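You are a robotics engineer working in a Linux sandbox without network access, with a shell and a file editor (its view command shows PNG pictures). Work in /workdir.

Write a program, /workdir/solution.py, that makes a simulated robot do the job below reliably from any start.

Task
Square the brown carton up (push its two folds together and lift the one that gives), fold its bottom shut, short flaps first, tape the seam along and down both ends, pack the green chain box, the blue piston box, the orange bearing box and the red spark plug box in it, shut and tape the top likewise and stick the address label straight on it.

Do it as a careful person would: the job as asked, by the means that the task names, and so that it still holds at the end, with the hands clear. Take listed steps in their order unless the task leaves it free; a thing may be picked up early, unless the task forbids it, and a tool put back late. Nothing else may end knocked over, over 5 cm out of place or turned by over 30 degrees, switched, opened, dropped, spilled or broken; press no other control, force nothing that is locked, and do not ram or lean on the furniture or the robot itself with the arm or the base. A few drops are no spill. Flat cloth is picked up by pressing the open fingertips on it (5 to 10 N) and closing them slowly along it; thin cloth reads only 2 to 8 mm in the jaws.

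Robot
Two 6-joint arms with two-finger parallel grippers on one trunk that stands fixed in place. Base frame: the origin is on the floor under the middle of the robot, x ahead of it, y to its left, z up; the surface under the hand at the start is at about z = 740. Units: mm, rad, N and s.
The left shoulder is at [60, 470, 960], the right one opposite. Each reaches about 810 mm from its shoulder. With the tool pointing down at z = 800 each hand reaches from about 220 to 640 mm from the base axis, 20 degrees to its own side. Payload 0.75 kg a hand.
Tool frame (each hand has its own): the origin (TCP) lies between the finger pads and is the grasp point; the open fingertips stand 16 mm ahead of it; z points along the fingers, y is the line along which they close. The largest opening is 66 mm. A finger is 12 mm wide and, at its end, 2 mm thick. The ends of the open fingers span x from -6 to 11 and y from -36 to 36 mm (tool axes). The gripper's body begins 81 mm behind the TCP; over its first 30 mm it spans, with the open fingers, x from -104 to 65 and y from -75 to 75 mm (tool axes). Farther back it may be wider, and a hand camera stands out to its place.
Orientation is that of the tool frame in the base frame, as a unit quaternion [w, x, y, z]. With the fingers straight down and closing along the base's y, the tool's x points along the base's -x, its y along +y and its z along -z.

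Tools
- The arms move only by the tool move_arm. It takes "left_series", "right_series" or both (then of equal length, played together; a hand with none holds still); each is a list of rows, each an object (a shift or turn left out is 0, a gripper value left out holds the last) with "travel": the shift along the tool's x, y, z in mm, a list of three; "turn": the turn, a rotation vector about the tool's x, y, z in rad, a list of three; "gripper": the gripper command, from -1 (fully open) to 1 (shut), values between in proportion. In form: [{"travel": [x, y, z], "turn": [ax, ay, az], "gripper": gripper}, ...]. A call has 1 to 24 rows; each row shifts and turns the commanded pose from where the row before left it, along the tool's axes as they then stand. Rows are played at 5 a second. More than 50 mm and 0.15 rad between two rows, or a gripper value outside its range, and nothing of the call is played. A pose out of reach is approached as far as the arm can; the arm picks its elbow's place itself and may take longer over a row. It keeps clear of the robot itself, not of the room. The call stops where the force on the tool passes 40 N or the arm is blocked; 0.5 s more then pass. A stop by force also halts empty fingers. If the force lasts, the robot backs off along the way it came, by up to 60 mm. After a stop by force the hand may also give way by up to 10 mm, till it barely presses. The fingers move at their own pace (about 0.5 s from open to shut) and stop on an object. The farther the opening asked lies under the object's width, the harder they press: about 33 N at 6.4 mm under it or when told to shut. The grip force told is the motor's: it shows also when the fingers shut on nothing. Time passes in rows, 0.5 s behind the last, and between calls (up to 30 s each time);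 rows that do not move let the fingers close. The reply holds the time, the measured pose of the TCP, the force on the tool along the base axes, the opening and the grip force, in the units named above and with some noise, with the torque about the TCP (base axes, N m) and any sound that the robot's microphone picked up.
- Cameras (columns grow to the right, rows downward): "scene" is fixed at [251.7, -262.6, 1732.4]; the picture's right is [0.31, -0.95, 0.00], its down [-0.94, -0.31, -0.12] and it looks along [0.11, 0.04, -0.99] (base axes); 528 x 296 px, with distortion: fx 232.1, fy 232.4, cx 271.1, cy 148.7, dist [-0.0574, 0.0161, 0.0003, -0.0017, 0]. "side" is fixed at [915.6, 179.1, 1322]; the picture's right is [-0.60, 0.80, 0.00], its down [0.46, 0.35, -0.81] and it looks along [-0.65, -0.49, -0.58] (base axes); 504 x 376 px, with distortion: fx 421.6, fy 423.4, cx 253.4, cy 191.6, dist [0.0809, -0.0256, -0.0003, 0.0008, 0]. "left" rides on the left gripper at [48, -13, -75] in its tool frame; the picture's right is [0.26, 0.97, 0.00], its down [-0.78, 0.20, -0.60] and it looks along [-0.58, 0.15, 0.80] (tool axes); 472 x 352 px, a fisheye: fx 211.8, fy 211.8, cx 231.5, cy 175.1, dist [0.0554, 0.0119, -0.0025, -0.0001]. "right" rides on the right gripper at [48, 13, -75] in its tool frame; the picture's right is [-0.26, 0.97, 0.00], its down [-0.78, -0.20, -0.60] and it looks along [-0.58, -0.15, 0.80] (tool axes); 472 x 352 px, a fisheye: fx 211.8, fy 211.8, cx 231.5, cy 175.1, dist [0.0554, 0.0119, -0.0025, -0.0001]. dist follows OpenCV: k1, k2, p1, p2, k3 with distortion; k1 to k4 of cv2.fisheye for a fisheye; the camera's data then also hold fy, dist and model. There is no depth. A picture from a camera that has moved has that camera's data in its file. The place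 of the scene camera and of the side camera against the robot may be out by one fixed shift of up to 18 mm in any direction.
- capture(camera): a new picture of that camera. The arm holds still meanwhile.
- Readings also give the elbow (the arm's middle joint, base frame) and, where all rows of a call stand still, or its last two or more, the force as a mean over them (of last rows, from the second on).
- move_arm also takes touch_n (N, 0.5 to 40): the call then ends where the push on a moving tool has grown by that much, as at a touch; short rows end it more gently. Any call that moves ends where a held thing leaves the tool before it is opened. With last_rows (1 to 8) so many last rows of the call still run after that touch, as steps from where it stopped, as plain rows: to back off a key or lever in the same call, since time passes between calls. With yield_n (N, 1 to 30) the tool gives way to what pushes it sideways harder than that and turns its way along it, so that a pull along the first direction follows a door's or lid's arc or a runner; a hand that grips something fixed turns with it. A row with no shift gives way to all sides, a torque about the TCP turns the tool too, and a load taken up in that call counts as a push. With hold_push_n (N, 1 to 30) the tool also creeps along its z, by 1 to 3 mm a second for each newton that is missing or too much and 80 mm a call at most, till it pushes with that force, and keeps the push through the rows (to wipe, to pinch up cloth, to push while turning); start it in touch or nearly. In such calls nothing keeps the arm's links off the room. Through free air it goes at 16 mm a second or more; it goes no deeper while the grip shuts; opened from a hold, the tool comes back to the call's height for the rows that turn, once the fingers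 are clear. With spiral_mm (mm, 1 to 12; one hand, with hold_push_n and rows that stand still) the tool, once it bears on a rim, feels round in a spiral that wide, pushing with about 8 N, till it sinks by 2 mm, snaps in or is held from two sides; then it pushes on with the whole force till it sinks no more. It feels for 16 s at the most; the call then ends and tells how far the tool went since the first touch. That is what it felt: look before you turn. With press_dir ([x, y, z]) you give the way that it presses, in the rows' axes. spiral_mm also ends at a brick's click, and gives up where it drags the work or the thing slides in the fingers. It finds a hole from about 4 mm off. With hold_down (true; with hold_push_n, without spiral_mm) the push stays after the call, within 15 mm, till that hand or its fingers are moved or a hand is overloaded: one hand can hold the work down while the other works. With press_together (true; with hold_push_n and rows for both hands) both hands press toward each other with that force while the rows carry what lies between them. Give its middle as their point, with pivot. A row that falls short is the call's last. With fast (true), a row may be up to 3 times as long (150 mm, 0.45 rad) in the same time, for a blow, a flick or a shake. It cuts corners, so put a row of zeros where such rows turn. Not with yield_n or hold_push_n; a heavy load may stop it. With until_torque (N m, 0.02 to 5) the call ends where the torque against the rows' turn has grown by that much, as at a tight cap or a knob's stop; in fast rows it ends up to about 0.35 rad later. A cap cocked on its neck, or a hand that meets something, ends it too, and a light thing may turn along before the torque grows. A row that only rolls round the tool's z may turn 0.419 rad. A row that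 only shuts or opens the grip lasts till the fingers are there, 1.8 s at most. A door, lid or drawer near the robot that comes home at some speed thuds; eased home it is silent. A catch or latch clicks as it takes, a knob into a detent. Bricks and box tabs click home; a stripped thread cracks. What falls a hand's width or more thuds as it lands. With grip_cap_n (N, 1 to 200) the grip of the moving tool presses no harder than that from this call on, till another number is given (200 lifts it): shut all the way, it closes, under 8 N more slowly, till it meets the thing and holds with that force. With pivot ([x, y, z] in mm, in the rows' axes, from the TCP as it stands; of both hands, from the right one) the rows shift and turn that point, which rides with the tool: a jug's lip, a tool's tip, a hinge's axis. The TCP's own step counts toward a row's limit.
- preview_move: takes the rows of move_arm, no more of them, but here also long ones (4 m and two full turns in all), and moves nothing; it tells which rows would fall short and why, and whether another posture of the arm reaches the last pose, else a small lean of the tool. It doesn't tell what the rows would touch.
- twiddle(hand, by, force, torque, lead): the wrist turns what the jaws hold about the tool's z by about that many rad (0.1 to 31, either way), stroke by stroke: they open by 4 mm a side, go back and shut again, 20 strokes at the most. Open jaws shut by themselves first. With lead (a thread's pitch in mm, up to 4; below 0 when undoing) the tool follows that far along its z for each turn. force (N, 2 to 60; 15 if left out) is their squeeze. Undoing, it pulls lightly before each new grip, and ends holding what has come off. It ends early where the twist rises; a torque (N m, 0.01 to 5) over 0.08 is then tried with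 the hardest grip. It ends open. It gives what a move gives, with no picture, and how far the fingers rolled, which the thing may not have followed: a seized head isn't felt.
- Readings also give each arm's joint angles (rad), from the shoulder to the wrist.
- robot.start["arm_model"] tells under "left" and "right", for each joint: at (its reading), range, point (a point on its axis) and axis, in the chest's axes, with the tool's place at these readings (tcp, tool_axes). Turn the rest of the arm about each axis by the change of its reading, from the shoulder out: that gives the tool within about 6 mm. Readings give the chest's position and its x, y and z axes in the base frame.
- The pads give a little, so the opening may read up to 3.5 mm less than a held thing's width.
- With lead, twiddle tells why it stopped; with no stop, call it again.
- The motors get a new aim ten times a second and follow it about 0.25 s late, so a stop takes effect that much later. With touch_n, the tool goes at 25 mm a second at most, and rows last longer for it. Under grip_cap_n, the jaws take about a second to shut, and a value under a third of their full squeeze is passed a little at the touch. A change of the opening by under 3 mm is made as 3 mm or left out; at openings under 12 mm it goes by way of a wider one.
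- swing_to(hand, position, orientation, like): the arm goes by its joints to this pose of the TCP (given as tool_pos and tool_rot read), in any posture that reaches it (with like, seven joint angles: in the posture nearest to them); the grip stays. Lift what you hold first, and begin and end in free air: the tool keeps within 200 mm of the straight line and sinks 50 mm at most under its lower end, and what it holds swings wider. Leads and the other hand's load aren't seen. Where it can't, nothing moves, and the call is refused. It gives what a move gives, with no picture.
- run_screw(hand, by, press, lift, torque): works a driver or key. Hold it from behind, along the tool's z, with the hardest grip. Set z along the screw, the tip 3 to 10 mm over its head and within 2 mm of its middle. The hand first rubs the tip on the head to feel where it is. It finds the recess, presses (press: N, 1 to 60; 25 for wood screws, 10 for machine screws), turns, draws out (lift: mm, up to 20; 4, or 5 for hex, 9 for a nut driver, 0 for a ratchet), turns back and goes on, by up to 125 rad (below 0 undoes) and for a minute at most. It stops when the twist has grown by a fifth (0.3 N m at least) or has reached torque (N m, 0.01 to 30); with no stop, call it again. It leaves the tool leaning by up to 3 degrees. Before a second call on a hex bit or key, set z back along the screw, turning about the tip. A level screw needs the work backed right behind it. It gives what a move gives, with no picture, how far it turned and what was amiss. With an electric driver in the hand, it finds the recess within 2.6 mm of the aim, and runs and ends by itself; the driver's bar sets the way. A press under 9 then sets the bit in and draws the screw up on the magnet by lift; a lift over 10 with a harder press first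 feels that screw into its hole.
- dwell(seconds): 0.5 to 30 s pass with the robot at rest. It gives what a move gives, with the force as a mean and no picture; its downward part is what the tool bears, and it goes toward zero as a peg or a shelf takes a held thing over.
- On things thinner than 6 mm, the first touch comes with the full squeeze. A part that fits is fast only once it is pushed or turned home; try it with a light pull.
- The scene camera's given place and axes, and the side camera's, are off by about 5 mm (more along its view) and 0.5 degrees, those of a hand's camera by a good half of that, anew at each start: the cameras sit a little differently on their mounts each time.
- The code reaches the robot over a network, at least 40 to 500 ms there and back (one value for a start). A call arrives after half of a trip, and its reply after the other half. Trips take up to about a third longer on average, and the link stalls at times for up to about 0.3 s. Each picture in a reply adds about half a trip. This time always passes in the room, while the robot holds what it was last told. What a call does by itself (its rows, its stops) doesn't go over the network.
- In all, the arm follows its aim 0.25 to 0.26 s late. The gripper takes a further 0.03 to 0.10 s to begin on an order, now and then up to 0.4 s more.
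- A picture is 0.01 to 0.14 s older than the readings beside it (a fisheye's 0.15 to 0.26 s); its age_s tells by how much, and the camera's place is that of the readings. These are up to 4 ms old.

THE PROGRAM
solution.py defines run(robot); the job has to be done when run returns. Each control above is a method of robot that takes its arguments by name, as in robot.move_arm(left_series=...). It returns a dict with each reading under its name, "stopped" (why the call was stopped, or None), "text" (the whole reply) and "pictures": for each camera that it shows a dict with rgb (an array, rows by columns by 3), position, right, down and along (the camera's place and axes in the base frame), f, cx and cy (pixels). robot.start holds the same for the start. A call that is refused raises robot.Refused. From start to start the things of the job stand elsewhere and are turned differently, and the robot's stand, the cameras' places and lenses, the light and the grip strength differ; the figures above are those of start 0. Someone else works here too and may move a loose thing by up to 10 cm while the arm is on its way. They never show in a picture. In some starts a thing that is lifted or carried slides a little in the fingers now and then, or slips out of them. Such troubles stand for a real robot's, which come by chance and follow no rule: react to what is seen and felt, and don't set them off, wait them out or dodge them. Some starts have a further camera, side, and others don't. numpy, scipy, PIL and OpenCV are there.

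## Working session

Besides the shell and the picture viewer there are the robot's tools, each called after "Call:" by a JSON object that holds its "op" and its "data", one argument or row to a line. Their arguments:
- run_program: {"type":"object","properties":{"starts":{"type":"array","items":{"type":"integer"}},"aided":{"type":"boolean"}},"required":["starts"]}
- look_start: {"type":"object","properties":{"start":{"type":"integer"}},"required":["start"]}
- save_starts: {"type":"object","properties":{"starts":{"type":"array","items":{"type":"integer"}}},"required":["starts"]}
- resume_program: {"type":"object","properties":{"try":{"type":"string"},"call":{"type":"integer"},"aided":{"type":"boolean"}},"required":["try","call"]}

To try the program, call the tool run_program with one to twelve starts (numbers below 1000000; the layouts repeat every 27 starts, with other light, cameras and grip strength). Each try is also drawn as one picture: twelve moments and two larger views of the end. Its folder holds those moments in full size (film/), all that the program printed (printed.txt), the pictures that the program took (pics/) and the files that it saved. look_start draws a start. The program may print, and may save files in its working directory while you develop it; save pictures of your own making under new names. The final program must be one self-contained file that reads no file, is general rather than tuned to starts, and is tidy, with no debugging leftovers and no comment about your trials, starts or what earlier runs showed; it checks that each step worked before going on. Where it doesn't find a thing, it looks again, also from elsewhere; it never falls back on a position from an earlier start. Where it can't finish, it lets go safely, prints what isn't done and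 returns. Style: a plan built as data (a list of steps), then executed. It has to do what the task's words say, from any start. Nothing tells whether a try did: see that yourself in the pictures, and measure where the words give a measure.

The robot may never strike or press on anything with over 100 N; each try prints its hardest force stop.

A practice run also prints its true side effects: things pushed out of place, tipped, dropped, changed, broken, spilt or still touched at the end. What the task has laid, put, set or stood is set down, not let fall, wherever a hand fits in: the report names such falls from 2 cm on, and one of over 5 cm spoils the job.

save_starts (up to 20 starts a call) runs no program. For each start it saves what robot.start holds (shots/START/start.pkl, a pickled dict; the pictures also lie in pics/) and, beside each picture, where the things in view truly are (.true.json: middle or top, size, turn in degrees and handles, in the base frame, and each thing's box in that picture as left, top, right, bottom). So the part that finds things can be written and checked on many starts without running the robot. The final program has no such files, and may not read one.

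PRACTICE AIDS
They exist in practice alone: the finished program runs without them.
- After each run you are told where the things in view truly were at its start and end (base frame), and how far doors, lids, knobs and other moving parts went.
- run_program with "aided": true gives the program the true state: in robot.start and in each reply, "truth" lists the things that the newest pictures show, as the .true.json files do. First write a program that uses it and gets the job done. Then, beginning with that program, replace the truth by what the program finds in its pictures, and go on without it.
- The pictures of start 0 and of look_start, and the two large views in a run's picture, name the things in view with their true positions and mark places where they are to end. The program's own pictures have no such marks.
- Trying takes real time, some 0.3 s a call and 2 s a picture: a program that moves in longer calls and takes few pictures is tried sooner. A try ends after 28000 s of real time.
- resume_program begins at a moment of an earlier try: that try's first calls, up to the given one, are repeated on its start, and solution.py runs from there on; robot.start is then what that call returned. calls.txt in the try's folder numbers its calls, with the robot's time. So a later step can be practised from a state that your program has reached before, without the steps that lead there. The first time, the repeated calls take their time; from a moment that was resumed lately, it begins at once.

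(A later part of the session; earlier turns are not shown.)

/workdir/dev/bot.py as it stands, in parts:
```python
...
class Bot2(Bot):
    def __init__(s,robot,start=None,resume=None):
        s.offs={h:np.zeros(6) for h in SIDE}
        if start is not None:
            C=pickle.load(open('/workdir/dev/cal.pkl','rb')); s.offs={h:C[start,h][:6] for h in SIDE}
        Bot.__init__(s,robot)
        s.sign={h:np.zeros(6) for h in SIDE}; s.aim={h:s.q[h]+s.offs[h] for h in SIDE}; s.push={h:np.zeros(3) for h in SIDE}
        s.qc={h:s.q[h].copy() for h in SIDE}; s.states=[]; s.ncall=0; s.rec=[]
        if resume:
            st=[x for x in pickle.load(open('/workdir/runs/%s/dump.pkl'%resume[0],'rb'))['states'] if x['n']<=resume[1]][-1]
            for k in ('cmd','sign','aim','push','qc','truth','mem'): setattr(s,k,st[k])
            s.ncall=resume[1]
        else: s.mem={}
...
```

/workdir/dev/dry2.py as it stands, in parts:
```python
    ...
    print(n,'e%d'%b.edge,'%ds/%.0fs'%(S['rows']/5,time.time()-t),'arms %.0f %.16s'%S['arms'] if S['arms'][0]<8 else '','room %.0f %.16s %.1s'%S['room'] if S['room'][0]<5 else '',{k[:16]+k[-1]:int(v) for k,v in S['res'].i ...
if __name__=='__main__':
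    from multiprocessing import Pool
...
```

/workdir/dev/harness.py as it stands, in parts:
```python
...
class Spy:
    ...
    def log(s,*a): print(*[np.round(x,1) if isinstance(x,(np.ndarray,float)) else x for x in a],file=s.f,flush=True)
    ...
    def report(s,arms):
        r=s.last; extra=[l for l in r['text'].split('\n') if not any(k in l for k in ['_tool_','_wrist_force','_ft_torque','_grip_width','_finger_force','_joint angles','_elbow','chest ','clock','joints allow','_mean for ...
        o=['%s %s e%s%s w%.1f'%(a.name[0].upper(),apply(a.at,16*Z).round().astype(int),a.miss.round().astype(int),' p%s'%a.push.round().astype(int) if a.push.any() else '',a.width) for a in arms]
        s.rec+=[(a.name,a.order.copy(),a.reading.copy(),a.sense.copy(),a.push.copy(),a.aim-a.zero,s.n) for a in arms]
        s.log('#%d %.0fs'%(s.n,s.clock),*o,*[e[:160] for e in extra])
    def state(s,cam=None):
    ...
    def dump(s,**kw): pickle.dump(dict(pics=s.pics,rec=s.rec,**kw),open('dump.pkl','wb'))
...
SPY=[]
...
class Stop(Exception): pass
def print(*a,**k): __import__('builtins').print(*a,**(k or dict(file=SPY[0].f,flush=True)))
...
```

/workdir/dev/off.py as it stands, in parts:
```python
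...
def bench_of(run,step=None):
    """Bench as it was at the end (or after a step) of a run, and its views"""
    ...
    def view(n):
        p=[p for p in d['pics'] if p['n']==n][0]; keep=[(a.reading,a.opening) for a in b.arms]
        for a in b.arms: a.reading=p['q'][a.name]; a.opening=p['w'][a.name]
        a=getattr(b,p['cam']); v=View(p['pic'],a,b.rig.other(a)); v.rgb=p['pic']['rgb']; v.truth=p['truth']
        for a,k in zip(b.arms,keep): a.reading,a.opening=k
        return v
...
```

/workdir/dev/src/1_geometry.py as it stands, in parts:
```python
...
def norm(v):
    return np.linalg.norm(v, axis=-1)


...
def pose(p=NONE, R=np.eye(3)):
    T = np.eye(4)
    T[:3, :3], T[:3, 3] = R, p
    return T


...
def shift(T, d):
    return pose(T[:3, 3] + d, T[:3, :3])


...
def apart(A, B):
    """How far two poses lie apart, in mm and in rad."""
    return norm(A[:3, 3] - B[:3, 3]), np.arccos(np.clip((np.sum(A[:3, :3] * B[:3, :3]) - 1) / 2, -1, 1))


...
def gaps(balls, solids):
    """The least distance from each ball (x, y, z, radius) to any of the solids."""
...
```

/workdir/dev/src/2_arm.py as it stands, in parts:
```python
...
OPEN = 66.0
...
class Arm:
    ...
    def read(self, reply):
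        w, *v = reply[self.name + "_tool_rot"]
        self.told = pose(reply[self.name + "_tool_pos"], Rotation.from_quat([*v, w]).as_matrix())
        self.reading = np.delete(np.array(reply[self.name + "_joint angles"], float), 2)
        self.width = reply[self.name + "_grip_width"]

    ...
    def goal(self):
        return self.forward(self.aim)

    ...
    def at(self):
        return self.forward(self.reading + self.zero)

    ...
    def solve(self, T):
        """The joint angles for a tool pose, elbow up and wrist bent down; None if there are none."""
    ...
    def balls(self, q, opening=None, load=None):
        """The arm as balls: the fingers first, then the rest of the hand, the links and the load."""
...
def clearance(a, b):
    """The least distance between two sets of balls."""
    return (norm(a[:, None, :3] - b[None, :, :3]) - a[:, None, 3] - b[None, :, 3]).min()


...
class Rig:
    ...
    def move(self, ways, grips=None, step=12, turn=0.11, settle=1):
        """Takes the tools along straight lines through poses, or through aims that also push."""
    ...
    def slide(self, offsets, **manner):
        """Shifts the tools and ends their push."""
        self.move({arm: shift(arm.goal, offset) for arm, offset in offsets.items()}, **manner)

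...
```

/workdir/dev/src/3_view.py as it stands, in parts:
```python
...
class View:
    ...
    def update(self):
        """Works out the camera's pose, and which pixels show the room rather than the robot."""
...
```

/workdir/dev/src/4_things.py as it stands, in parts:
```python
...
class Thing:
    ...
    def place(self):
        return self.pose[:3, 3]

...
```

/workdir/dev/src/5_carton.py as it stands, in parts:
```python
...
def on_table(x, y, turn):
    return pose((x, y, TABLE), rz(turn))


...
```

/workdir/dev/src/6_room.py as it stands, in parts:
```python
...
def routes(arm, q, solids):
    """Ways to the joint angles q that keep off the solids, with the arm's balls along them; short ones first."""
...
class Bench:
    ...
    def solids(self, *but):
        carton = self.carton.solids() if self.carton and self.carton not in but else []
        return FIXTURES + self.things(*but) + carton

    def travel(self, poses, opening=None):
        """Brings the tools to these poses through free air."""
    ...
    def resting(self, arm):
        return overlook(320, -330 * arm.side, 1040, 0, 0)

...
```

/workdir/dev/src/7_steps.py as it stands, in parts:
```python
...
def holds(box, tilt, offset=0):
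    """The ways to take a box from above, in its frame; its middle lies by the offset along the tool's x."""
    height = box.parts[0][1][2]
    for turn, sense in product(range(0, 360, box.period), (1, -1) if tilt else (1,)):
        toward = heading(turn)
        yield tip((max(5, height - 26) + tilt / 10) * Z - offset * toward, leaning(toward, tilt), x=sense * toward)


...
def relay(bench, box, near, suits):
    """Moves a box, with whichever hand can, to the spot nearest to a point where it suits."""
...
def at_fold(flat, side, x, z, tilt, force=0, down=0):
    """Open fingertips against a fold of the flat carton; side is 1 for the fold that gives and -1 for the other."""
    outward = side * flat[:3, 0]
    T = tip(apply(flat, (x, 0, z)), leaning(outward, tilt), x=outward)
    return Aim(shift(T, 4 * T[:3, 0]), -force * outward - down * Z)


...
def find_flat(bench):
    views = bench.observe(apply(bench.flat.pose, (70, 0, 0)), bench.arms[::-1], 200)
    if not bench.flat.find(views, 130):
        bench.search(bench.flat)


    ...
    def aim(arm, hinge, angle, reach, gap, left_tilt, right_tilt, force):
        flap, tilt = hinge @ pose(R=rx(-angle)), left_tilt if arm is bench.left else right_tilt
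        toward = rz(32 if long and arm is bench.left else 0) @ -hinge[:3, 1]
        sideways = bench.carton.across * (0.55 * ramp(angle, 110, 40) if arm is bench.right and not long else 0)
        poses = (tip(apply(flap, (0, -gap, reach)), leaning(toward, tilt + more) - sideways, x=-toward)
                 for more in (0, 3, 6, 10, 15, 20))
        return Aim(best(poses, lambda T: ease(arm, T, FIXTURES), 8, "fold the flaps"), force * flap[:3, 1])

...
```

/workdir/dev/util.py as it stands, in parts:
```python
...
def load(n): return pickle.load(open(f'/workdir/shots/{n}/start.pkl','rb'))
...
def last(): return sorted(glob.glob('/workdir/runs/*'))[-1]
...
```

```bash
cd /workdir; cat dev/build | head -30; grep -n 'resume at' runs/065_start74/log.txt | head -4; grep -m3 -o 'finger_force[^,]*' runs/065_start67/calls.txt; head -3 runs/065_start67/calls.txt | cut -c1-300
cat > dev/patch.py <<'E'
def square_up(bench):
    spy=SPY[0]; left,right=bench.arms
    flat=bench.flat.pose
    for hl,hr in ((1,1),(4,4),(1,9),(4,7),(1,7),(1,4),(0,2.5)):
        def beside(z, down=0):
            return {arm: at_fold(flat, side, 70 + side * 182, z, 20, down=down) for arm, side in zip(bench.arms, (-1, 1))}
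        bench.travel(beside(40), OPEN)
        bench.move(beside(0, 4), step=8)
        floor=[a.at[2,3] for a in bench.arms]; aim=[a.goal[2,3] for a in bench.arms]
        z=[floor[0]-aim[0]+hl,floor[1]-aim[1]+hr]
        def legs(x,up,force,gap=0):
            return {left:at_fold(flat,-1,-100-gap,z[0],20,force,force/8),right:at_fold(flat,1,x+gap,z[1]+up,20,force)}
        bench.move(legs(240,0,0,5),step=5)
        for _ in range(2):
            err=[a.at[2,3]-f-h for a,f,h in zip(bench.arms,floor,(hl,hr))]
            if max(np.abs(err))<0.8: break
            z=[a-e for a,e in zip(z,err)]
            bench.move(legs(240,0,0,5),step=5)
        bench.move(legs(240,0,20),step=5)
        spy.log('   heights',hl,hr,np.array([a.at[2,3]-f for a,f in zip(bench.arms,floor)]))
        bench.move(legs(238,28,20),step=5); spy.state('scene')
        bench.move(legs(240,3,14),step=8)
        bench.move(legs(240,3,0,14),step=8)
        bench.slide({left:60*Z,right:60*Z},step=25)
        bench.move({right:[at_fold(flat,1,150,60,20),at_fold(flat,1,150,6,20,down=8)]},step=25)
        bench.slide({right:60*Z},step=25)
        find_flat(bench); spy.state(); flat=bench.flat.pose
    raise Stop()
PLAN=[s._replace(action=square_up) if 'square the' in s.what else s for s in PLAN]
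E
dev/build
```

```text
#!/bin/bash
# build [dev settings...] ; "build final" leaves the harness out
cd /workdir
if [ "$1" == final ]; then cat dev/src/*.py | grep -v -E "self.score=|tape_cover|print\('  " > solution.py
else cat dev/src/*.py dev/harness.py > solution.py; for a in "$@"; do echo "$a" >> solution.py; done; [ -f dev/patch.py ] && cat dev/patch.py >> solution.py; fi
python -m pyflakes solution.py 2>/dev/null | head; python -c "import ast;ast.parse(open('/workdir/solution.py').read())"; wc -l solution.py
16:   -> resume at 20
29:   -> resume at 32
53:   -> resume at 59
80:   -> resume at 85
1 2.7 s move_arm
2 3.1 s capture
3 3.7 s capture
2142 solution.py
```

Call:
{"op": "resume_program", "data": {
  "try": "065_start74",
  "call": 59,
  "aided": true
}}

```text
start 74: the program ran to its end; ended at 137 s after 7 calls; force stops 1, the hardest at 40 N; side effects: carton is still touched; carton right is still touched; carton back is still touched; carton left is still touched; picture: runs/066_start74/film.png
truly, at the start (base frame, mm): brown carton middle [525.0, -177.0, 742.0], turned -94.0 degrees; green chain box middle [430.0, 156.0, 751.0], turned 2.0 degrees; brown carton inside top [480.0, -174.0, 813.0], turned -94.0 degrees; blue piston box middle [492.0, 70.0, 761.0], turned 114.0 degrees; orange bearing box middle [518.0, 161.0, 750.0], turned 171.0 degrees; red spark plug box middle [372.0, 45.0, 752.0], turned 121.0 degrees; address label middle [654.0, 87.0, 815.0], turned -63.0 degrees; brown carton back bottom flap middle [429.0, -311.0, 751.0], turned to 0.0 degrees (shut 90.0, open 0.0); brown carton front bottom flap middle [438.0, -171.0, 742.0], turned to 0.0 degrees (shut 90.0, open 0.0); brown carton back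 wall middle [515.0, -316.0, 751.0], turned to 178.0 degrees (shut 90.0, open 0.0); brown carton left bottom flap middle [444.0, -141.0, 748.0], turned to 0.0 degrees (shut 90.0, open 0.0); brown carton left wall middle [527.0, -147.0, 748.0], turned to 2.0 degrees (shut 90.0, open 0.0); brown carton back top flap middle [602.0, -322.0, 751.0], turned to 0.0 degrees (shut 90.0, open 0.0); brown carton front top flap middle [611.0, -182.0, 742.0], turned to 0.0 degrees (shut 90.0, open 0.0); brown carton left top flap middle [609.0, -152.0, 748.0], turned to 0.0 degrees (shut 90.0, open 0.0); red tape gun middle [546.0, -576.0, 769.0], turned 14.0 degrees
truly, at the end (base frame, mm): brown carton middle [467.0, -166.0, 743.0], turned -77.0 degrees; green chain box middle [430.0, 156.0, 751.0], turned 2.0 degrees; brown carton inside top [423.0, -175.0, 814.0], turned -77.0 degrees; blue piston box middle [492.0, 70.0, 761.0], turned 114.0 degrees; orange bearing box middle [518.0, 161.0, 750.0], turned 171.0 degrees; red spark plug box middle [376.0, 81.0, 752.0], turned 32.0 degrees; address label middle [654.0, 87.0, 815.0], turned -63.0 degrees; brown carton right wall middle [504.0, -332.0, 746.0], turned to 2.0 degrees (shut 90.0, open 0.0); brown carton left wall middle [460.0, -137.0, 749.0], turned to 2.0 degrees (shut 90.0, open 0.0); brown carton back wall middle [497.0, -302.0, 752.0], turned to 178.0 degrees (shut 90.0, open 0.0); brown carton left bottom flap middle [379.0, -155.0, 749.0], turned to 0.0 degrees (shut 90.0, open 0.0); brown carton right top flap middle [585.0, -313.0, 746.0], turned to -0.0 degrees (shut 90.0, open 0.0); brown carton right bottom flap middle [424.0, -350.0, 746.0], turned to 0.0 degrees (shut 90.0, open 0.0); brown carton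 left top flap middle [540.0, -118.0, 749.0], turned to 0.0 degrees (shut 90.0, open 0.0); brown carton front bottom flap middle [382.0, -185.0, 742.0], turned to 0.1 degrees (shut 90.0, open 0.0); brown carton back top flap middle [582.0, -283.0, 753.0], turned to 0.0 degrees (shut 90.0, open 0.0)
truly, parts that move: brown carton back bottom flap turns from 90 (shut) to 0 (open) degrees: 0 at the start, 0 to 0 on the way, 0 at the end; brown carton front bottom flap turns from 90 (shut) to 0 (open) degrees: 0 at the start, 0 to 0.1 on the way, 0.1 at the end; brown carton back wall turns from 90 (shut) to 0 (open) degrees: 178 at the start, 178 to 178 on the way, 178 at the end; brown carton left bottom flap turns from 90 (shut) to 0 (open) degrees: 0 at the start, 0 to 0 on the way, 0 at the end; brown carton left wall turns from 90 (shut) to 0 (open) degrees: 2 at the start, 2 to 2 on the way, 2 at the end; brown carton back top flap turns from 90 (shut) to 0 (open) degrees: 0 at the start, 0 to 0 on the way, 0 at the end; brown carton front top flap turns from 90 (shut) to 0 (open) degrees: 0 at the start, 0 to 0.1 on the way, 0.1 at the end; brown carton left top flap turns from 90 (shut) to 0 (open) degrees: 0 at the start, 0 to 0 on the way, 0 at the end
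```

```bash
cd /workdir; cat runs/066_start74/log.txt | sed 's/| inside.*//' | cut -c1-200; grep -n -A8 '== square the' runs/065_start74/log.txt | head -3;  sed -n 58,68p runs/065_start74/calls.txt
```

```text
resumed /workdir/runs/065_start74/keys.pkl bring the flat carton within reach 0.0000
== square the carton up (0 min)
#60 130s L [441 -60 782] e[-2 -6  4] w66.0 R [ 527 -411  781] e[1 4 2] w66.0
#61 132s L [441 -57 743] e[-1 -4  4] p[ 0  0 -4] w65.8 R [ 527 -413  741] e[1 3 3] p[ 0  0 -4] w66.0
#62 133s L [447 -62 747] e[ 2 -2  3] w66.0 R [ 527 -413  742] e[ 2 -4 -1] w66.0
#63 134s L [446 -62 743] e[ 2 -2  3] w66.0 R [ 527 -406  742] e[ 2  3 -1] w66.0
#64 136s L [445 -66 744] e[0 0 0] w66.0 R [ 526 -400  742] e[0 0 0] w66.0 stopped in row 7 (left hand): the force on the tool passed its limit at 40 N (the readings are from after the stop); the comma
!! TROUBLE Trouble('a move ended early (stopped in row 7 (left hand): the force on the tool passed its limit at 40 N (the readings are from after the stop); the commanded pose is now the measured one)
   T#65 pic0 BB:0 BT:0 BW:178 FB:0 FT:0 LB:0 LT:0 LW:2 | carton [467, -166, 743] y-77.0 t0 

54:== square the carton up (4 min)
55-#60 130s L [441 -58 782] e[-2 -5  3] w66.0 R [ 527 -411  781] e[1 4 2] w66.0
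56-#61 132s L [440 -56 742] e[-3 -2  3] p[ 0  0 -4] w65.5 R [ 526 -411  741] e[0 4 3] p[ 0  0 -4] w66.0
58 124.8 s capture
59 126.1 s dwell
60 129.7 s move_arm
61 131.6 s move_arm
62 133.0 s move_arm
63 135.1 s move_arm
64 137.4 s move_arm
65 139.8 s move_arm
66 142.4 s move_arm
67 142.6 s capture
68 142.8 s capture
```

```bash
cd /workdir; python - <<'E'
s=open('dev/harness.py').read()
s=s.replace("""o=['%s %s e%s%s w%.1f'%(""","""o=['%s %s e%s%s w%.1f f%.0f'%(""").replace("""if a.push.any() else '',a.width) for a in arms]""","""if a.push.any() else '',a.width,norm(r[a.name+'_wrist_force'])) for a in arms]""")
open('dev/harness.py','w').write(s)
s=open('dev/patch.py').read()
s=s.replace("bench.move(legs(240,0,20),step=5)","bench.move(legs(240,0,16),step=5); spy.log(spy.last['left_wrist_force'],spy.last['right_wrist_force'],spy.last['left_finger_force'])").replace("legs(238,28,20)","legs(238,28,16)").replace("legs(240,3,14)","legs(240,3,12)")
s=s.replace("((1,1),(4,4),(1,9),(4,7),(1,7),(1,4),(0,2.5))","((4,4),(1,9),(4,7),(1,7),(1,4),(2,1))")
open('dev/patch.py','w').write(s)
E
dev/build
```

```text
2142 solution.py
```

Call:
{"op": "resume_program", "data": {
  "try": "065_start74",
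  "call": 59,
  "aided": true
}}

```text
start 74: the program ran to its end; ended at 266 s after 84 calls; force stops 1, the hardest at 40 N; side effects: spark plug box is still touched; picture: runs/067_start74/film.png
truly, at the start (base frame, mm): brown carton middle [525.0, -177.0, 742.0], turned -94.0 degrees; green chain box middle [430.0, 156.0, 751.0], turned 2.0 degrees; brown carton inside top [480.0, -174.0, 813.0], turned -94.0 degrees; blue piston box middle [492.0, 70.0, 761.0], turned 114.0 degrees; orange bearing box middle [518.0, 161.0, 750.0], turned 171.0 degrees; red spark plug box middle [372.0, 45.0, 752.0], turned 121.0 degrees; address label middle [654.0, 87.0, 815.0], turned -63.0 degrees; brown carton back bottom flap middle [429.0, -311.0, 751.0], turned to 0.0 degrees (shut 90.0, open 0.0); brown carton front bottom flap middle [438.0, -171.0, 742.0], turned to 0.0 degrees (shut 90.0, open 0.0); brown carton back wall middle [515.0, -316.0, 751.0], turned to 178.0 degrees (shut 90.0, open 0.0); brown carton left bottom flap middle [444.0, -141.0, 748.0], turned to 0.0 degrees (shut 90.0, open 0.0); brown carton left wall middle [527.0, -147.0, 748.0], turned to 2.0 degrees (shut 90.0, open 0.0); brown carton back top flap middle [602.0, -322.0, 751.0], turned to 0.0 degrees (shut 90.0, open 0.0); brown carton front top flap middle [611.0, -182.0, 742.0], turned to 0.0 degrees (shut 90.0, open 0.0); brown carton left top flap middle [609.0, -152.0, 748.0], turned to 0.0 degrees (shut 90.0, open 0.0); red tape gun middle [546.0, -576.0, 769.0], turned 14.0 degrees
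truly, at the end (base frame, mm): green chain box middle [423.0, 198.0, 751.0], turned 23.0 degrees; brown carton inside top [400.0, 28.0, 813.0], turned -84.0 degrees; blue piston box middle [506.0, 170.0, 761.0], turned 97.0 degrees; orange bearing box middle [516.0, 222.0, 750.0], turned -174.0 degrees; red spark plug box middle [371.0, 137.0, 752.0], turned 9.0 degrees; address label middle [654.0, 87.0, 815.0], turned -63.0 degrees; brown carton right wall middle [463.0, -136.0, 744.0], turned to 2.0 degrees (shut 90.0, open 0.0); brown carton left wall middle [441.0, 63.0, 748.0], turned to 2.0 degrees (shut 90.0, open 0.0); brown carton back wall middle [460.0, -106.0, 751.0], turned to 178.0 degrees (shut 90.0, open 0.0); brown carton right bottom flap middle [381.0, -145.0, 744.0], turned to 0.1 degrees (shut 90.0, open 0.0); brown carton left top flap middle [523.0, 72.0, 748.0], turned to -0.2 degrees (shut 90.0, open 0.0); brown carton right top flap middle [545.0, -127.0, 744.0], turned to 0.2 degrees (shut 90.0, open 0.0); brown carton left bottom flap middle [359.0, 54.0, 748.0], turned to 0.3 degrees (shut 90.0, open 0.0); brown carton back bottom flap middle [374.0, -116.0, 750.0], turned to 0.4 degrees (shut 90.0, open 0.0); brown carton back top flap middle [546.0, -97.0, 750.0], turned to 0.2 degrees (shut 90.0, open 0.0); brown carton front top flap middle [530.0, 42.0, 742.0], turned to 0.2 degrees (shut 90.0, open 0.0)
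truly, parts that move: brown carton back bottom flap turns from 90 (shut) to 0 (open) degrees: 0 at the start, 0 to 0.4 on the way, 0.4 at the end; brown carton front bottom flap turns from 90 (shut) to 0 (open) degrees: 0 at the start, 0 to 0.1 on the way, 0 at the end; brown carton back wall turns from 90 (shut) to 0 (open) degrees: 178 at the start, 178 to 178 on the way, 178 at the end; brown carton left bottom flap turns from 90 (shut) to 0 (open) degrees: 0 at the start, 0 to 0.3 on the way, 0.3 at the end; brown carton left wall turns from 90 (shut) to 0 (open) degrees: 2 at the start, 2 to 2 on the way, 2 at the end; brown carton back top flap turns from 90 (shut) to 0 (open) degrees: 0 at the start, 0 to 0.2 on the way, 0.2 at the end; brown carton front top flap turns from 90 (shut) to 0 (open) degrees: 0 at the start, 0 to 0.2 on the way, 0.2 at the end; brown carton left top flap turns from 90 (shut) to 0 (open) degrees: 0 at the start, -0.3 to 0.1 on the way, -0.2 at the end
```

```bash
cd /workdir; cat runs/067_start74/log.txt | sed 's/| inside.*//; s/ w6[0-9.]*//g' | grep -B1 -A4 'heights\|TROUBLE' | cut -c1-130
```

```text
[-4.6, 5.1, 2.2] [8.6, 0.6, -6.1] 0.1
   heights 4 4 [11.2  4.6]
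#66 139s L [419 -95 754] e[-26 -29  11] p[  4 -16  -2] f6 R [ 511 -351  774] e[-11  50  -4] p[-4 16  0] f11
   T#67 pic0 BB:0 BT:0 BW:178 FB:0 FT:0 LB:0 LT:0 LW:2 RT:0 | carton [447, -118, 742] y-73.0 t0 
#68 141s L [422 -92 753] e[-23 -27  11] p[  3 -12  -2] f12 R [ 514 -362  753] e[-9 42  0] p[-3 12  0] f11
#69 143s L [431 -71 752] e[-11 -19  10] f18 R [ 528 -413  754] e[1 4 1] f8
--
[-6.0, 7.2, 3.7] [8.8, 2.4, -4.3] 0.0
   heights 1 9 [ 9.7 11.3]
#82 166s L [423 -18 753] e[-17 -30  16] p[  4 -15  -2] f10 R [ 510 -268  780] e[-20  53  -5] p[-4 15  0] f7
   T#83 pic3 BB:0 BT:0 BW:178 FB:0 FT:0 LB:0 LT:0 LW:2 RT:0 | carton [457, -97, 742] y-72.0 t0 
#84 168s L [427 -16 753] e[-13 -27  15] p[  3 -12  -2] f3 R [ 520 -281  763] e[-12  42   4] p[-3 12  0] f3
#85 169s L [432   6 750] e[ -4 -19  12] f14 R [ 536 -333  760] e[1 3 1] f6
--
[-7.1, 9.5, 3.2] [-1.8, -0.9, -2.1] 0.1
   heights 4 7 [17.   8.5]
#98 193s L [425   2 760] e[-12 -27  15] p[  5 -15  -2] f11 R [ 517 -246  777] e[-21  54  -5] p[-5 15  0] f6
   T#99 pic6 BB:0 BT:0 BW:178 FB:0 FT:0 LB:0 LT:0 LW:2 RT:0 | carton [453, -35, 742] y-74.0 t0 
#100 194s L [424   4 759] e[-13 -26  13] p[  4 -11  -2] f12 R [ 524 -258  759] e[-15  44   2] p[-4 11  0] f5
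#101 196s L [429  27 752] e[ -5 -16   6] f12 R [ 546 -313  759] e[2 2 3] f13
--
[-6.5, 8.1, 3.5] [-0.9, -1.6, -3.3] 0.0
   heights 1 7 [ 7.9 13.1]
#114 220s L [419  44 751] e[-14 -31  13] p[  4 -16  -2] f11 R [ 491 -211  780] e[-24  49  -4] p[-4 16  0] f7
   T#115 pic9 BB:0 BT:0 BW:178 FB:0 FT:0 LB:0 LT:0 LW:2 RT:0 | carton [450, -44, 742] y-73.0 t0 
#116 222s L [419  44 751] e[-14 -30  12] p[  3 -12  -2] f9 R [ 501 -220  765] e[-15  42   6] p[-3 12  0] f4
#117 224s L [426  68 750] e[ -3 -20  11] f11 R [ 522 -273  761] e[2 2 3] f3
--
[-4.8, 4.4, 2.4] [-1.9, -0.2, -4.4] 0.0
   heights 1 4 [10.4  7.2]
#130 247s L [417  38 754] e[-18 -35  14] p[  4 -16  -2] f7 R [ 487 -215  777] e[-24  48  -1] p[-4 16  0] f6
   T#131 pic12 BB:0 BT:0 BW:178 FB:0 FT:0 LB:0 LT:0 LW:2 RT:0 | carton [440, 27, 742] y-80.0 t0 
#132 248s L [421  43 753] e[-14 -30  13] p[  3 -12  -2] f6 R [ 497 -224  759] e[-15  41   5] p[-3 12  0] f4
#133 250s L [425  63 752] e[ -6 -24  12] f11 R [ 517 -275  755] e[2 4 2] f5
--
#141 266s L [440 142 767] e[0 0 0] f1 R [ 474 -213  741] e[0 0 0] f2 stopped in row 6 (left hand): the force on the tool passed it
!! TROUBLE Trouble('a move ended early (stopped in row 6 (left hand): the force on the tool passed its limit at 40 N (the readings
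   T#142 pic15 BB:0 BT:0 BW:178 LB:0 LT:0 LW:2 RB:0 RT:0 RW:2 | carton [445, 33, 742] y-84.0 t0 
```

```bash
cd /workdir; ls runs/065_start57/film runs/065_start57 | head -40; sed -n 99,110p runs/065_start57/calls.txt; cat runs/065_start57/printed.txt | head
```

```text
runs/065_start57:
calls.txt
dump.pkl
film
film.png
keys.pkl
log.txt
pics
printed.txt
snaps.pkl
solution.py

runs/065_start57/film:
00_0s.png
01_19s.png
02_51s.png
03_74s.png
04_99s.png
05_116s.png
06_140s.png
07_162s.png
08_191s.png
09_224s.png
10_262s.png
11_293s.png
99 226.7 s move_arm
100 226.8 s capture
101 227.2 s capture
102 228.4 s capture
103 229.7 s dwell
104 235.3 s move_arm
105 239.3 s move_arm
106 244.8 s move_arm
107 245.9 s move_arm
108 249.6 s move_arm
109 253.6 s move_arm
110 253.8 s capture
```

```bash
cd /workdir; sed -n '/== clear a place/,$p' runs/065_start54/log.txt | grep -v '^Could\|resume\|T#' | sed 's/| inside.*//; s/(the readings.*//' | cut -c1-170 | sed -n '1,48p'; cd dev; cat map.py | head -30
```

```text
== clear a place to work (2 min)
#21 51s L [404   1 849] e[ 2  3 -1] w66.0
   find orange bearing box True 1.38 [398.  -1.] -3 err [-2.8  0.8] -1.0
#23 53s L [402   3 789] e[ 3  4 -1] w66.0
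#24 55s L [401   4 744] e[ 2  5 -1] w65.7
#25 56s L [401   2 743] e[ 3  3 -2] w0.0
!! TROUBLE Trouble('the hand did not get the orange bearing box') ['clear_station:relay(bench, box, box.place + 60 * Y - 30 * X,', 'relay:pick(bench, taker, box, lambda: 
#28 58s L [402   3 743] e[0 0 0] w0.0 R [ 459 -223  972] e[0 0 0] w66.0
#29 59s L [402   8 743] e[1 5 0] w18.9 R [ 459 -223  972] e[0 0 0] w66.0
#30 61s L [404   6 826] e[ 3  4 -7] w20.0
#31 63s R [ 460 -223 1062] e[1 0 0] w66.0
#32 69s L [ 329  320 1025] e[-1  1  1] w65.9 R [ 321 -329 1025] e[1 1 1] w66.0
#33 70s L [ 320  332 1025] e[0 2 1] w65.9 R [ 321 -329 1025] e[1 1 1] w66.0
== clear a place to work (2 min)
#34 79s L [406  12 862] e[ 2  2 -1] w65.9
#35 80s L [402   2 849] e[ 3  3 -1] w65.9
   find orange bearing box False 0.00  
#37 87s L [ 330  318 1026] e[0 0 2] w65.9 R [ 320 -329 1025] e[0 1 1] w66.0
#38 91s L [ 321  330 1027] e[0 0 3] w65.9 R [291 -26 922] e[ 4 -1 -1] w66.0
#40 95s R [405 -90 936] e[0 1 1] w66.0
   find orange bearing box True 0.96 [437.  79.] -0 err [ 1.5 -0.1] 1.0
#42 99s L [440  81 851] e[3 2 1] w65.9
   find orange bearing box True 1.38 [437.  78.] -3 err [ 2.  -0.9] -1.7
#44 101s L [439  81 792] e[2 3 2] w65.9
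#45 103s L [432  70 751] e[-5 -8  6] w65.9
#46 105s L [436  78 744] e[-1  0 -1] w45.1
#47 107s L [436  81 795] e[ -1   3 -10] w45.1
#48 108s L [437  71 784] e[0 0 0] w45.1 R [ 391 -148  960] e[0 0 0] w66.0 stopped in row 4 (left hand): the force on the tool passed its limit at 40 N 
!! TROUBLE Trouble('a move ended early (stopped in row 4 (left hand): the force on the tool passed its limit at 40 N 
#51 110s L [439  71 789] e[2 0 5] w45.1 R [ 393 -147  961] e[2 1 1] w66.0
#52 111s R [ 393 -147  961] e[2 1 1] w66.0
#53 113s L [439  71 879] e[ 2 -1  5] w45.1
#54 115s R [ 393 -144 1045] e[ 2  4 -5] w66.0
#55 118s R [ 324 -324 1025] e[4 5 1] w66.0
#56 119s L [442  71 889] e[2 1 7] w45.1 R [ 325 -323 1025] e[1 2 0] w66.0
#57 120s R [ 326 -322 1026] e[2 2 0] w66.0
#58 122s L [422  94 979] e[2 1 7] w45.1
#59 124s R [ 322 -326 1025] e[2 4 1] w66.0
#60 125s L [423  96 988] e[2 2 8] w45.1 R [ 324 -323 1025] e[1 2 0] w66.0
#61 126s R [ 324 -323 1025] e[1 2 0] w66.0
#62 129s L [ 401  119 1078] e[0 4 8] w45.1
#63 130s R [ 322 -327 1026] e[2 3 2] w66.0
== clear a place to work (4 min)
#64 137s R [267 -55 848] e[5 5 2] w66.0
   find green chain box True 1.50 [245. -30.] 119 err [-0.3 -1.1] -0.2
#66 139s R [259 -39 793] e[7 4 4] w66.0
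#67 141s R [252 -25 751] e[7 5 4] w66.0
#68 143s R [253 -22 752] e[8 8 5] w49.1
import sys; A=eval(sys.argv[1]); sys.argv=['x']
import dry2,util,cv2,numpy as np
from dry2 import *
dry2.VERB=True
def px(p): return (int((520-p[1])*0.62),int((780-p[0])*0.62))
def poly(im,T,h,c):
    P=[px(apply(T,(a*h[0],b*h[1],0))) for a,b in ((1,1),(1,-1),(-1,-1),(-1,1))]; cv2.polylines(im,[np.array(P)],True,c,1)
def pic(n):
    one(n); b=S['b']; im=np.full((420,740,3),255,np.uint8); L=S['L']
    for p in b.spots: cv2.circle(im,px(p),1,(200,200,200),-1)
    cv2.line(im,px((b.edge,520)),px((b.edge,-700)),(0,0,0)); cv2.line(im,px((170,520)),px((170,-700)),(150,150,150))
    for x in range(200,800,100): cv2.putText(im,str(x),px((x,515)),0,0.35,(0,0,0))
    for y in range(-600,500,100): cv2.putText(im,str(y),px((120,y)),0,0.35,(0,0,0))
    col={'g':(0,160,0),'b':(0,0,255),'o':(255,140,0),'r':(255,0,0),'f':(140,80,20),'t':(160,0,160),'a':(0,0,0),'l':(0,160,160)}
    for t in [b.gun,b.label,b.flat,*b.boxes.values()]:
        for T,h in t.solids(): poly(im,T,h,col[t.name[0]])
        if not np.allclose(t.pose,L[t.name]): cv2.line(im,px(t.place),px(L[t.name][:3,3]),col[t.name[0]])
    poly(im,b.leaflet.pose,(2,212),col['l']); poly(im,b.station,(101,72),(180,180,255))
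    if b.carton: poly(im,b.carton.pose,(101,72),(100,100,100))
    cv2.putText(im,str(n),(700,20),0,0.6,(0,0,0)); return im
from multiprocessing import Pool
util.save('a',util.grid(Pool(2).map(pic,A,1),2))
```

```bash
cd /workdir; grep '^Could' runs/065_start54/log.txt | cut -c1-150; cd dev; cat > /tmp/a.py <<'E'
from off import *
b=bench_of('065_start54','find the things'); e=bench_of('065_start54')
for t in b.loose: print(t.name,t.place.round(),round(t.turn),'->',[x.place.round() for x in e.loose if x.name==t.name])
print(e.held, b.edge)
box=b.boxes['orange bearing box']; box.pose=on_table(437,78,-3)
L=b.left; rec=[r for r in b.d['rec'] if r[0]=='left' and r[-1]==53][0]; L.aim=rec[5]+L.zero; L.reading=rec[2]; L.load=e.left.load
R=b.right; R.aim=R.solve(b.resting(R))
box.grasp=list(holds(box,0))[int(np.argmin([apart(shift(box.pose@h,135*Z),L.goal)[1] for h in holds(box,0)]))]
b.held[L]=box
def travel(poses,opening=None):
    print('goal',poses[L][:3,3],L.solve(poses[L]),L.aim)
    q=L.solve(poses[L]); S=b.solids()
    print(len(list(routes(L,q,S))), gaps(L.balls(q),S).min(), clearance(L.balls(q),R.balls(R.aim)))
    raise SystemExit
b.travel=travel
relay(b,box,box.place,lambda T:True)
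E
./py /tmp/a.py
```

```text
Could not clear a place to work: the hand did not get the orange bearing box.
Could not clear a place to work: a move ended early (stopped in row 4 (left hand): the force on the tool passed its limit at 40 N (the readings are fr
Could not back off: there is no free way for the arm.
Could not back off: there is no free way for the arm.
Could not back off: there is no free way for the arm.
Could not clear a place to work: there is no free way for the arm.
Could not back off: give rows for one hand, or as many for the one as for the other.
Could not back off: give rows for one hand, or as many for the one as for the other.
Could not back off: give rows for one hand, or as many for the one as for the other.
tape gun [ 433. -550.  740.] 18 -> [array([ 433., -550.,  740.])]
address label [507.  70. 740.] 5 -> [array([507.,  70., 740.])]
flat carton [ 279. -277.  740.] -71 -> [array([ 279., -277.,  740.])]
green chain box [244. -29. 740.] 119 -> [array([245., -30., 740.])]
blue piston box [466. -80. 740.] 4 -> [array([466., -80., 740.])]
orange bearing box [402.  -2. 740.] -2 -> [array([437.,  78., 740.])]
red spark plug box [345.  85. 740.] 144 -> [array([345.,  85., 740.])]
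{<off.Arm object at 0x7f16caa71310>: Thing(name='orange bearing box', parts=[((-23.0, -23.0, 0), (23.0, 23.0, 20))], zones=[('orange', 1.5, (-23.0, 23.0), (-23.0, 23.0)), ('foreign', 1, (-23.0, 23.0), (-23.0, 23.0)), ('grey', -1, (-23.0, 23.0), (-23.0, 23.0)), ('orange', -0.5, (np.float64(29.0), np.float64(41.0)), (-23.0, 23.0)), ('orange', -0.5, (np.float64(-41.0), np.float64(-29.0)), (-23.0, 23.0)), ('orange', -0.5, (-23.0, 23.0), (np.float64(29.0), np.float64(41.0))), ('orange', -0.5, (-23.0, 23.0), (np.float64(-41.0), np.float64(-29.0))), ('foreign', -0.25, (np.float64(24.0), np.float64(34.0)), (-23.0, 23.0)), ('foreign', -0.25, (np.float64(-34.0), np.float64(-24.0)), (-23.0, 23.0)), ('foreign', -0.25, (-23.0, 23.0), (np.float64(24.0), np.float64(34.0))), ('foreign', -0.25, (-23.0, 23.0), (np.float64(-34.0), np.float64(-24.0)))], height=20, turns=array([ 0,  6, 12, 18, 24, 30, 36, 42, 48, 54, 60, 66, 72, 78, 84]), least=0.6, edged='foreign', haunt=((190, 700), (-300, 400)), period=90, pose=array([[  1. ,   0. ,   0. , 437. ],
       [ -0. ,   1. ,   0. ,  78.1],
       [  0. ,   0. ,   1. , 740. ],
       [  0. ,   0. ,   0. ,   1. ]]), grasp=None), <off.Arm object at 0x7f16caeb36f0>: Thing(name='green chain box', parts=[((-45.0, -25.0, 0), (45.0, 25.0, 22))], zones=[('green', 1.5, (-45.0, 45.0), (-25.0, 25.0)), ('foreign', 1, (-45.0, 45.0), (-25.0, 25.0)), ('grey', -1, (-45.0, 45.0), (-25.0, 25.0)), ('green', -0.5, (np.float64(51.0), np.float64(63.0)), (-25.0, 25.0)), ('green', -0.5, (np.float64(-63.0), np.float64(-51.0)), (-25.0, 25.0)), ('green', -0.5, (-45.0, 45.0), (np.float64(31.0), np.float64(43.0))), ('green', -0.5, (-45.0, 45.0), (np.float64(-43.0), np.float64(-31.0))), ('foreign', -0.25, (np.float64(46.0), np.float64(56.0)), (-25.0, 25.0)), ('foreign', -0.25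, (np.float64(-56.0), np.float64(-46.0)), (-25.0, 25.0)), ('foreign', -0.25, (-45.0, 45.0), (np.float64(26.0), np.float64(36.0))), ('foreign', -0.25, (-45.0, 45.0), (np.float64(-36.0), np.float64(-26.0)))], height=22, turns=array([  0,   6,  12,  18,  24,  30,  36,  42,  48,  54,  60,  66,  72,  78,  84,  90,  96, 102, 108, 114, 120, 126, 132, 138, 144, 150, 156, 162, 168, 174]), least=0.6, edged='foreign', haunt=((190, 700), (-300, 400)), period=180, pose=array([[ -0.5,  -0.9,   0. , 244.7],
       [  0.9,  -0.5,   0. , -30.1],
       [  0. ,   0. ,   1. , 740. ],
       [  0. ,   0. ,   0. ,   1. ]]), grasp=None)} 180.0
goal [430.  80. 806.] [ 0.8  0.8  1.1 -0.   1.2  0.5] [ 0.8  0.8  0.8 -0.   1.5  0.6]
16 9.302082335501831 332.94502222179506
```

```bash
cd /workdir/dev; cat > mkloc.py <<'E'
"""dataset of carton locates with truth"""
from off import *
import pickle,os
def truth_carton(tr,guess):
    w=tr['brown carton']; return w
def build(runs):
    out=[]
    for run in runs:
        if not os.path.exists(run+'/dump.pkl'): continue
        try: b=bench_of(run)
        except Exception as e: print(run,'skip',repr(e)[:50]); continue
        d=b.d; P=d['pics']; seen=set(); tr={}
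        for (n,k,cs,reach,turn) in d.get('located',[]):
            if n in seen or n<k: continue
            seen.add(n); ps=P[n-k:n]
            if any(p['cam'] not in ('left','right') for p in ps): continue
            tr={}
            for p in P[max(0,n-k):n+1]:
                if p['n']<=ps[-1]['n']+1: tr.update(p['truth'])
            if 'brown carton' not in tr: continue
            V=[b.view(p['n']) for p in ps]
            for v in V: v.truth=None; v.rgb=np.asarray(v.rgb); v.tt=v.arm.table_tones; v.arm=v.arm.name; del v.tones
            out.append(dict(run=os.path.basename(run),n=ps[-1]['n'],step=ps[0]['step'],views=[vars(v) for v in V],cs=cs,reach=reach,turn=turn,tr={k:x for k,x in tr.items() if 'carton' in k}))
    return out
if __name__=='__main__':
    D=build(sorted(sum([glob.glob('/workdir/runs/'+a+'*') for a in sys.argv[2:]],[])))
    pickle.dump(D,open(sys.argv[1],'wb')); print(len(D),Counter(x['step'][:22] for x in D))
E
./py mkloc.py /tmp/loc.pkl 05 06; python - <<'E'
import pickle
D=pickle.load(open('/tmp/loc.pkl','rb'))
x=[d for d in D if 'spread the top' in d['step']][0]
for k,v in x['tr'].items(): print(k,v)
E
```

```text
54 Counter({'square the carton up': 8, 'fold the bottom short ': 7, 'carry it to the work p': 6, 'tape the bottom seam': 6, 'stand it on its top fl': 5, 'bend it past square': 5, 'spread the bottom long': 4, 'fold the bottom long f': 3, 'turn the carton uprigh': 2, 'spread the top long fl': 1, 'push the carton aside': 1, 'push the carton back': 1, 'fold the top short fla': 1, 'fold the top long flap': 1, 'inspect the top tape': 1, 'stick the address labe': 1, 'inspect the bottom tap': 1})
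brown carton {'name': 'brown carton', 'centre': [350.0, -164.0, 792.0], 'size': [200.0, 101.0, 4.0], 'yaw': 150.0, 'tilt': 90, 'foot_top_z': [742.0, 843.0]}
brown carton inside {'name': 'brown carton inside', 'top': [386.0, -102.0, 748.0], 'size': [188.0, 128.0], 'yaw': 150.0}
brown carton right top flap {'name': 'brown carton right top flap', 'centre': [296.0, -49.0, 875.0], 'handles': [[295.0, -49.0, 902.0]], 'moves': 'turns', 'axis': [0.47, 0.88, 0.0], 'pivot': [296.0, -50.0, 839.0], 'now': -0.9, 'shut_open': [90.0, 0.0]}
brown carton front top flap {'name': 'brown carton front top flap', 'centre': [339.0, -183.0, 871.0], 'handles': [[331.0, -198.0, 892.0]], 'moves': 'turns', 'axis': [-0.86, 0.5, 0.0], 'pivot': [350.0, -164.0, 843.0], 'now': -38.3, 'shut_open': [90.0, 0.0]}
brown carton back top flap {'name': 'brown carton back top flap', 'centre': [430.0, -17.0, 870.0], 'handles': [[439.0, -2.0, 891.0]], 'moves': 'turns', 'axis': [0.86, -0.5, 0.0], 'pivot': [418.0, -37.0, 843.0], 'now': -40.8, 'shut_open': [90.0, 0.0]}
brown carton left top flap {'name': 'brown carton left top flap', 'centre': [473.0, -152.0, 875.0], 'handles': [[474.0, -152.0, 902.0]], 'moves': 'turns', 'axis': [-0.47, -0.88, 0.0], 'pivot': [472.0, -152.0, 839.0], 'now': -1.2, 'shut_open': [90.0, 0.0]}
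brown carton right wall {'name': 'brown carton right wall', 'centre': [296.0, -49.0, 792.0], 'moves': 'turns', 'axis': [0.0, 0.0, -1.0], 'pivot': [265.0, -112.0, 792.0], 'now': 87.8, 'shut_open': [90.0, 0.0]}
brown carton back wall {'name': 'brown carton back wall', 'centre': [418.0, -37.0, 792.0], 'moves': 'turns', 'axis': [0.0, 0.0, -1.0], 'pivot': [331.0, 11.0, 792.0], 'now': 92.2, 'shut_open': [90.0, 0.0]}
brown carton left wall {'name': 'brown carton left wall', 'centre': [472.0, -152.0, 792.0], 'moves': 'turns', 'axis': [0.0, 0.0, -1.0], 'pivot': [504.0, -89.0, 792.0], 'now': 87.8, 'shut_open': [90.0, 0.0]}
brown carton right bottom flap {'name': 'brown carton right bottom flap', 'centre': [328.0, -66.0, 746.0], 'handles': [[341.0, -99.0, 745.0]], 'moves': 'turns', 'axis': [-0.47, -0.88, 0.0], 'pivot': [296.0, -50.0, 746.0], 'now': 89.8, 'shut_open': [90.0, 0.0]}
brown carton front bottom flap {'name': 'brown carton front bottom flap', 'centre': [368.0, -133.0, 742.0], 'handles': [[410.0, -126.0, 742.0]], 'moves': 'turns', 'axis': [0.86, -0.5, 0.0], 'pivot': [350.0, -164.0, 742.0], 'now': 90.0, 'shut_open': [90.0, 0.0]}
```

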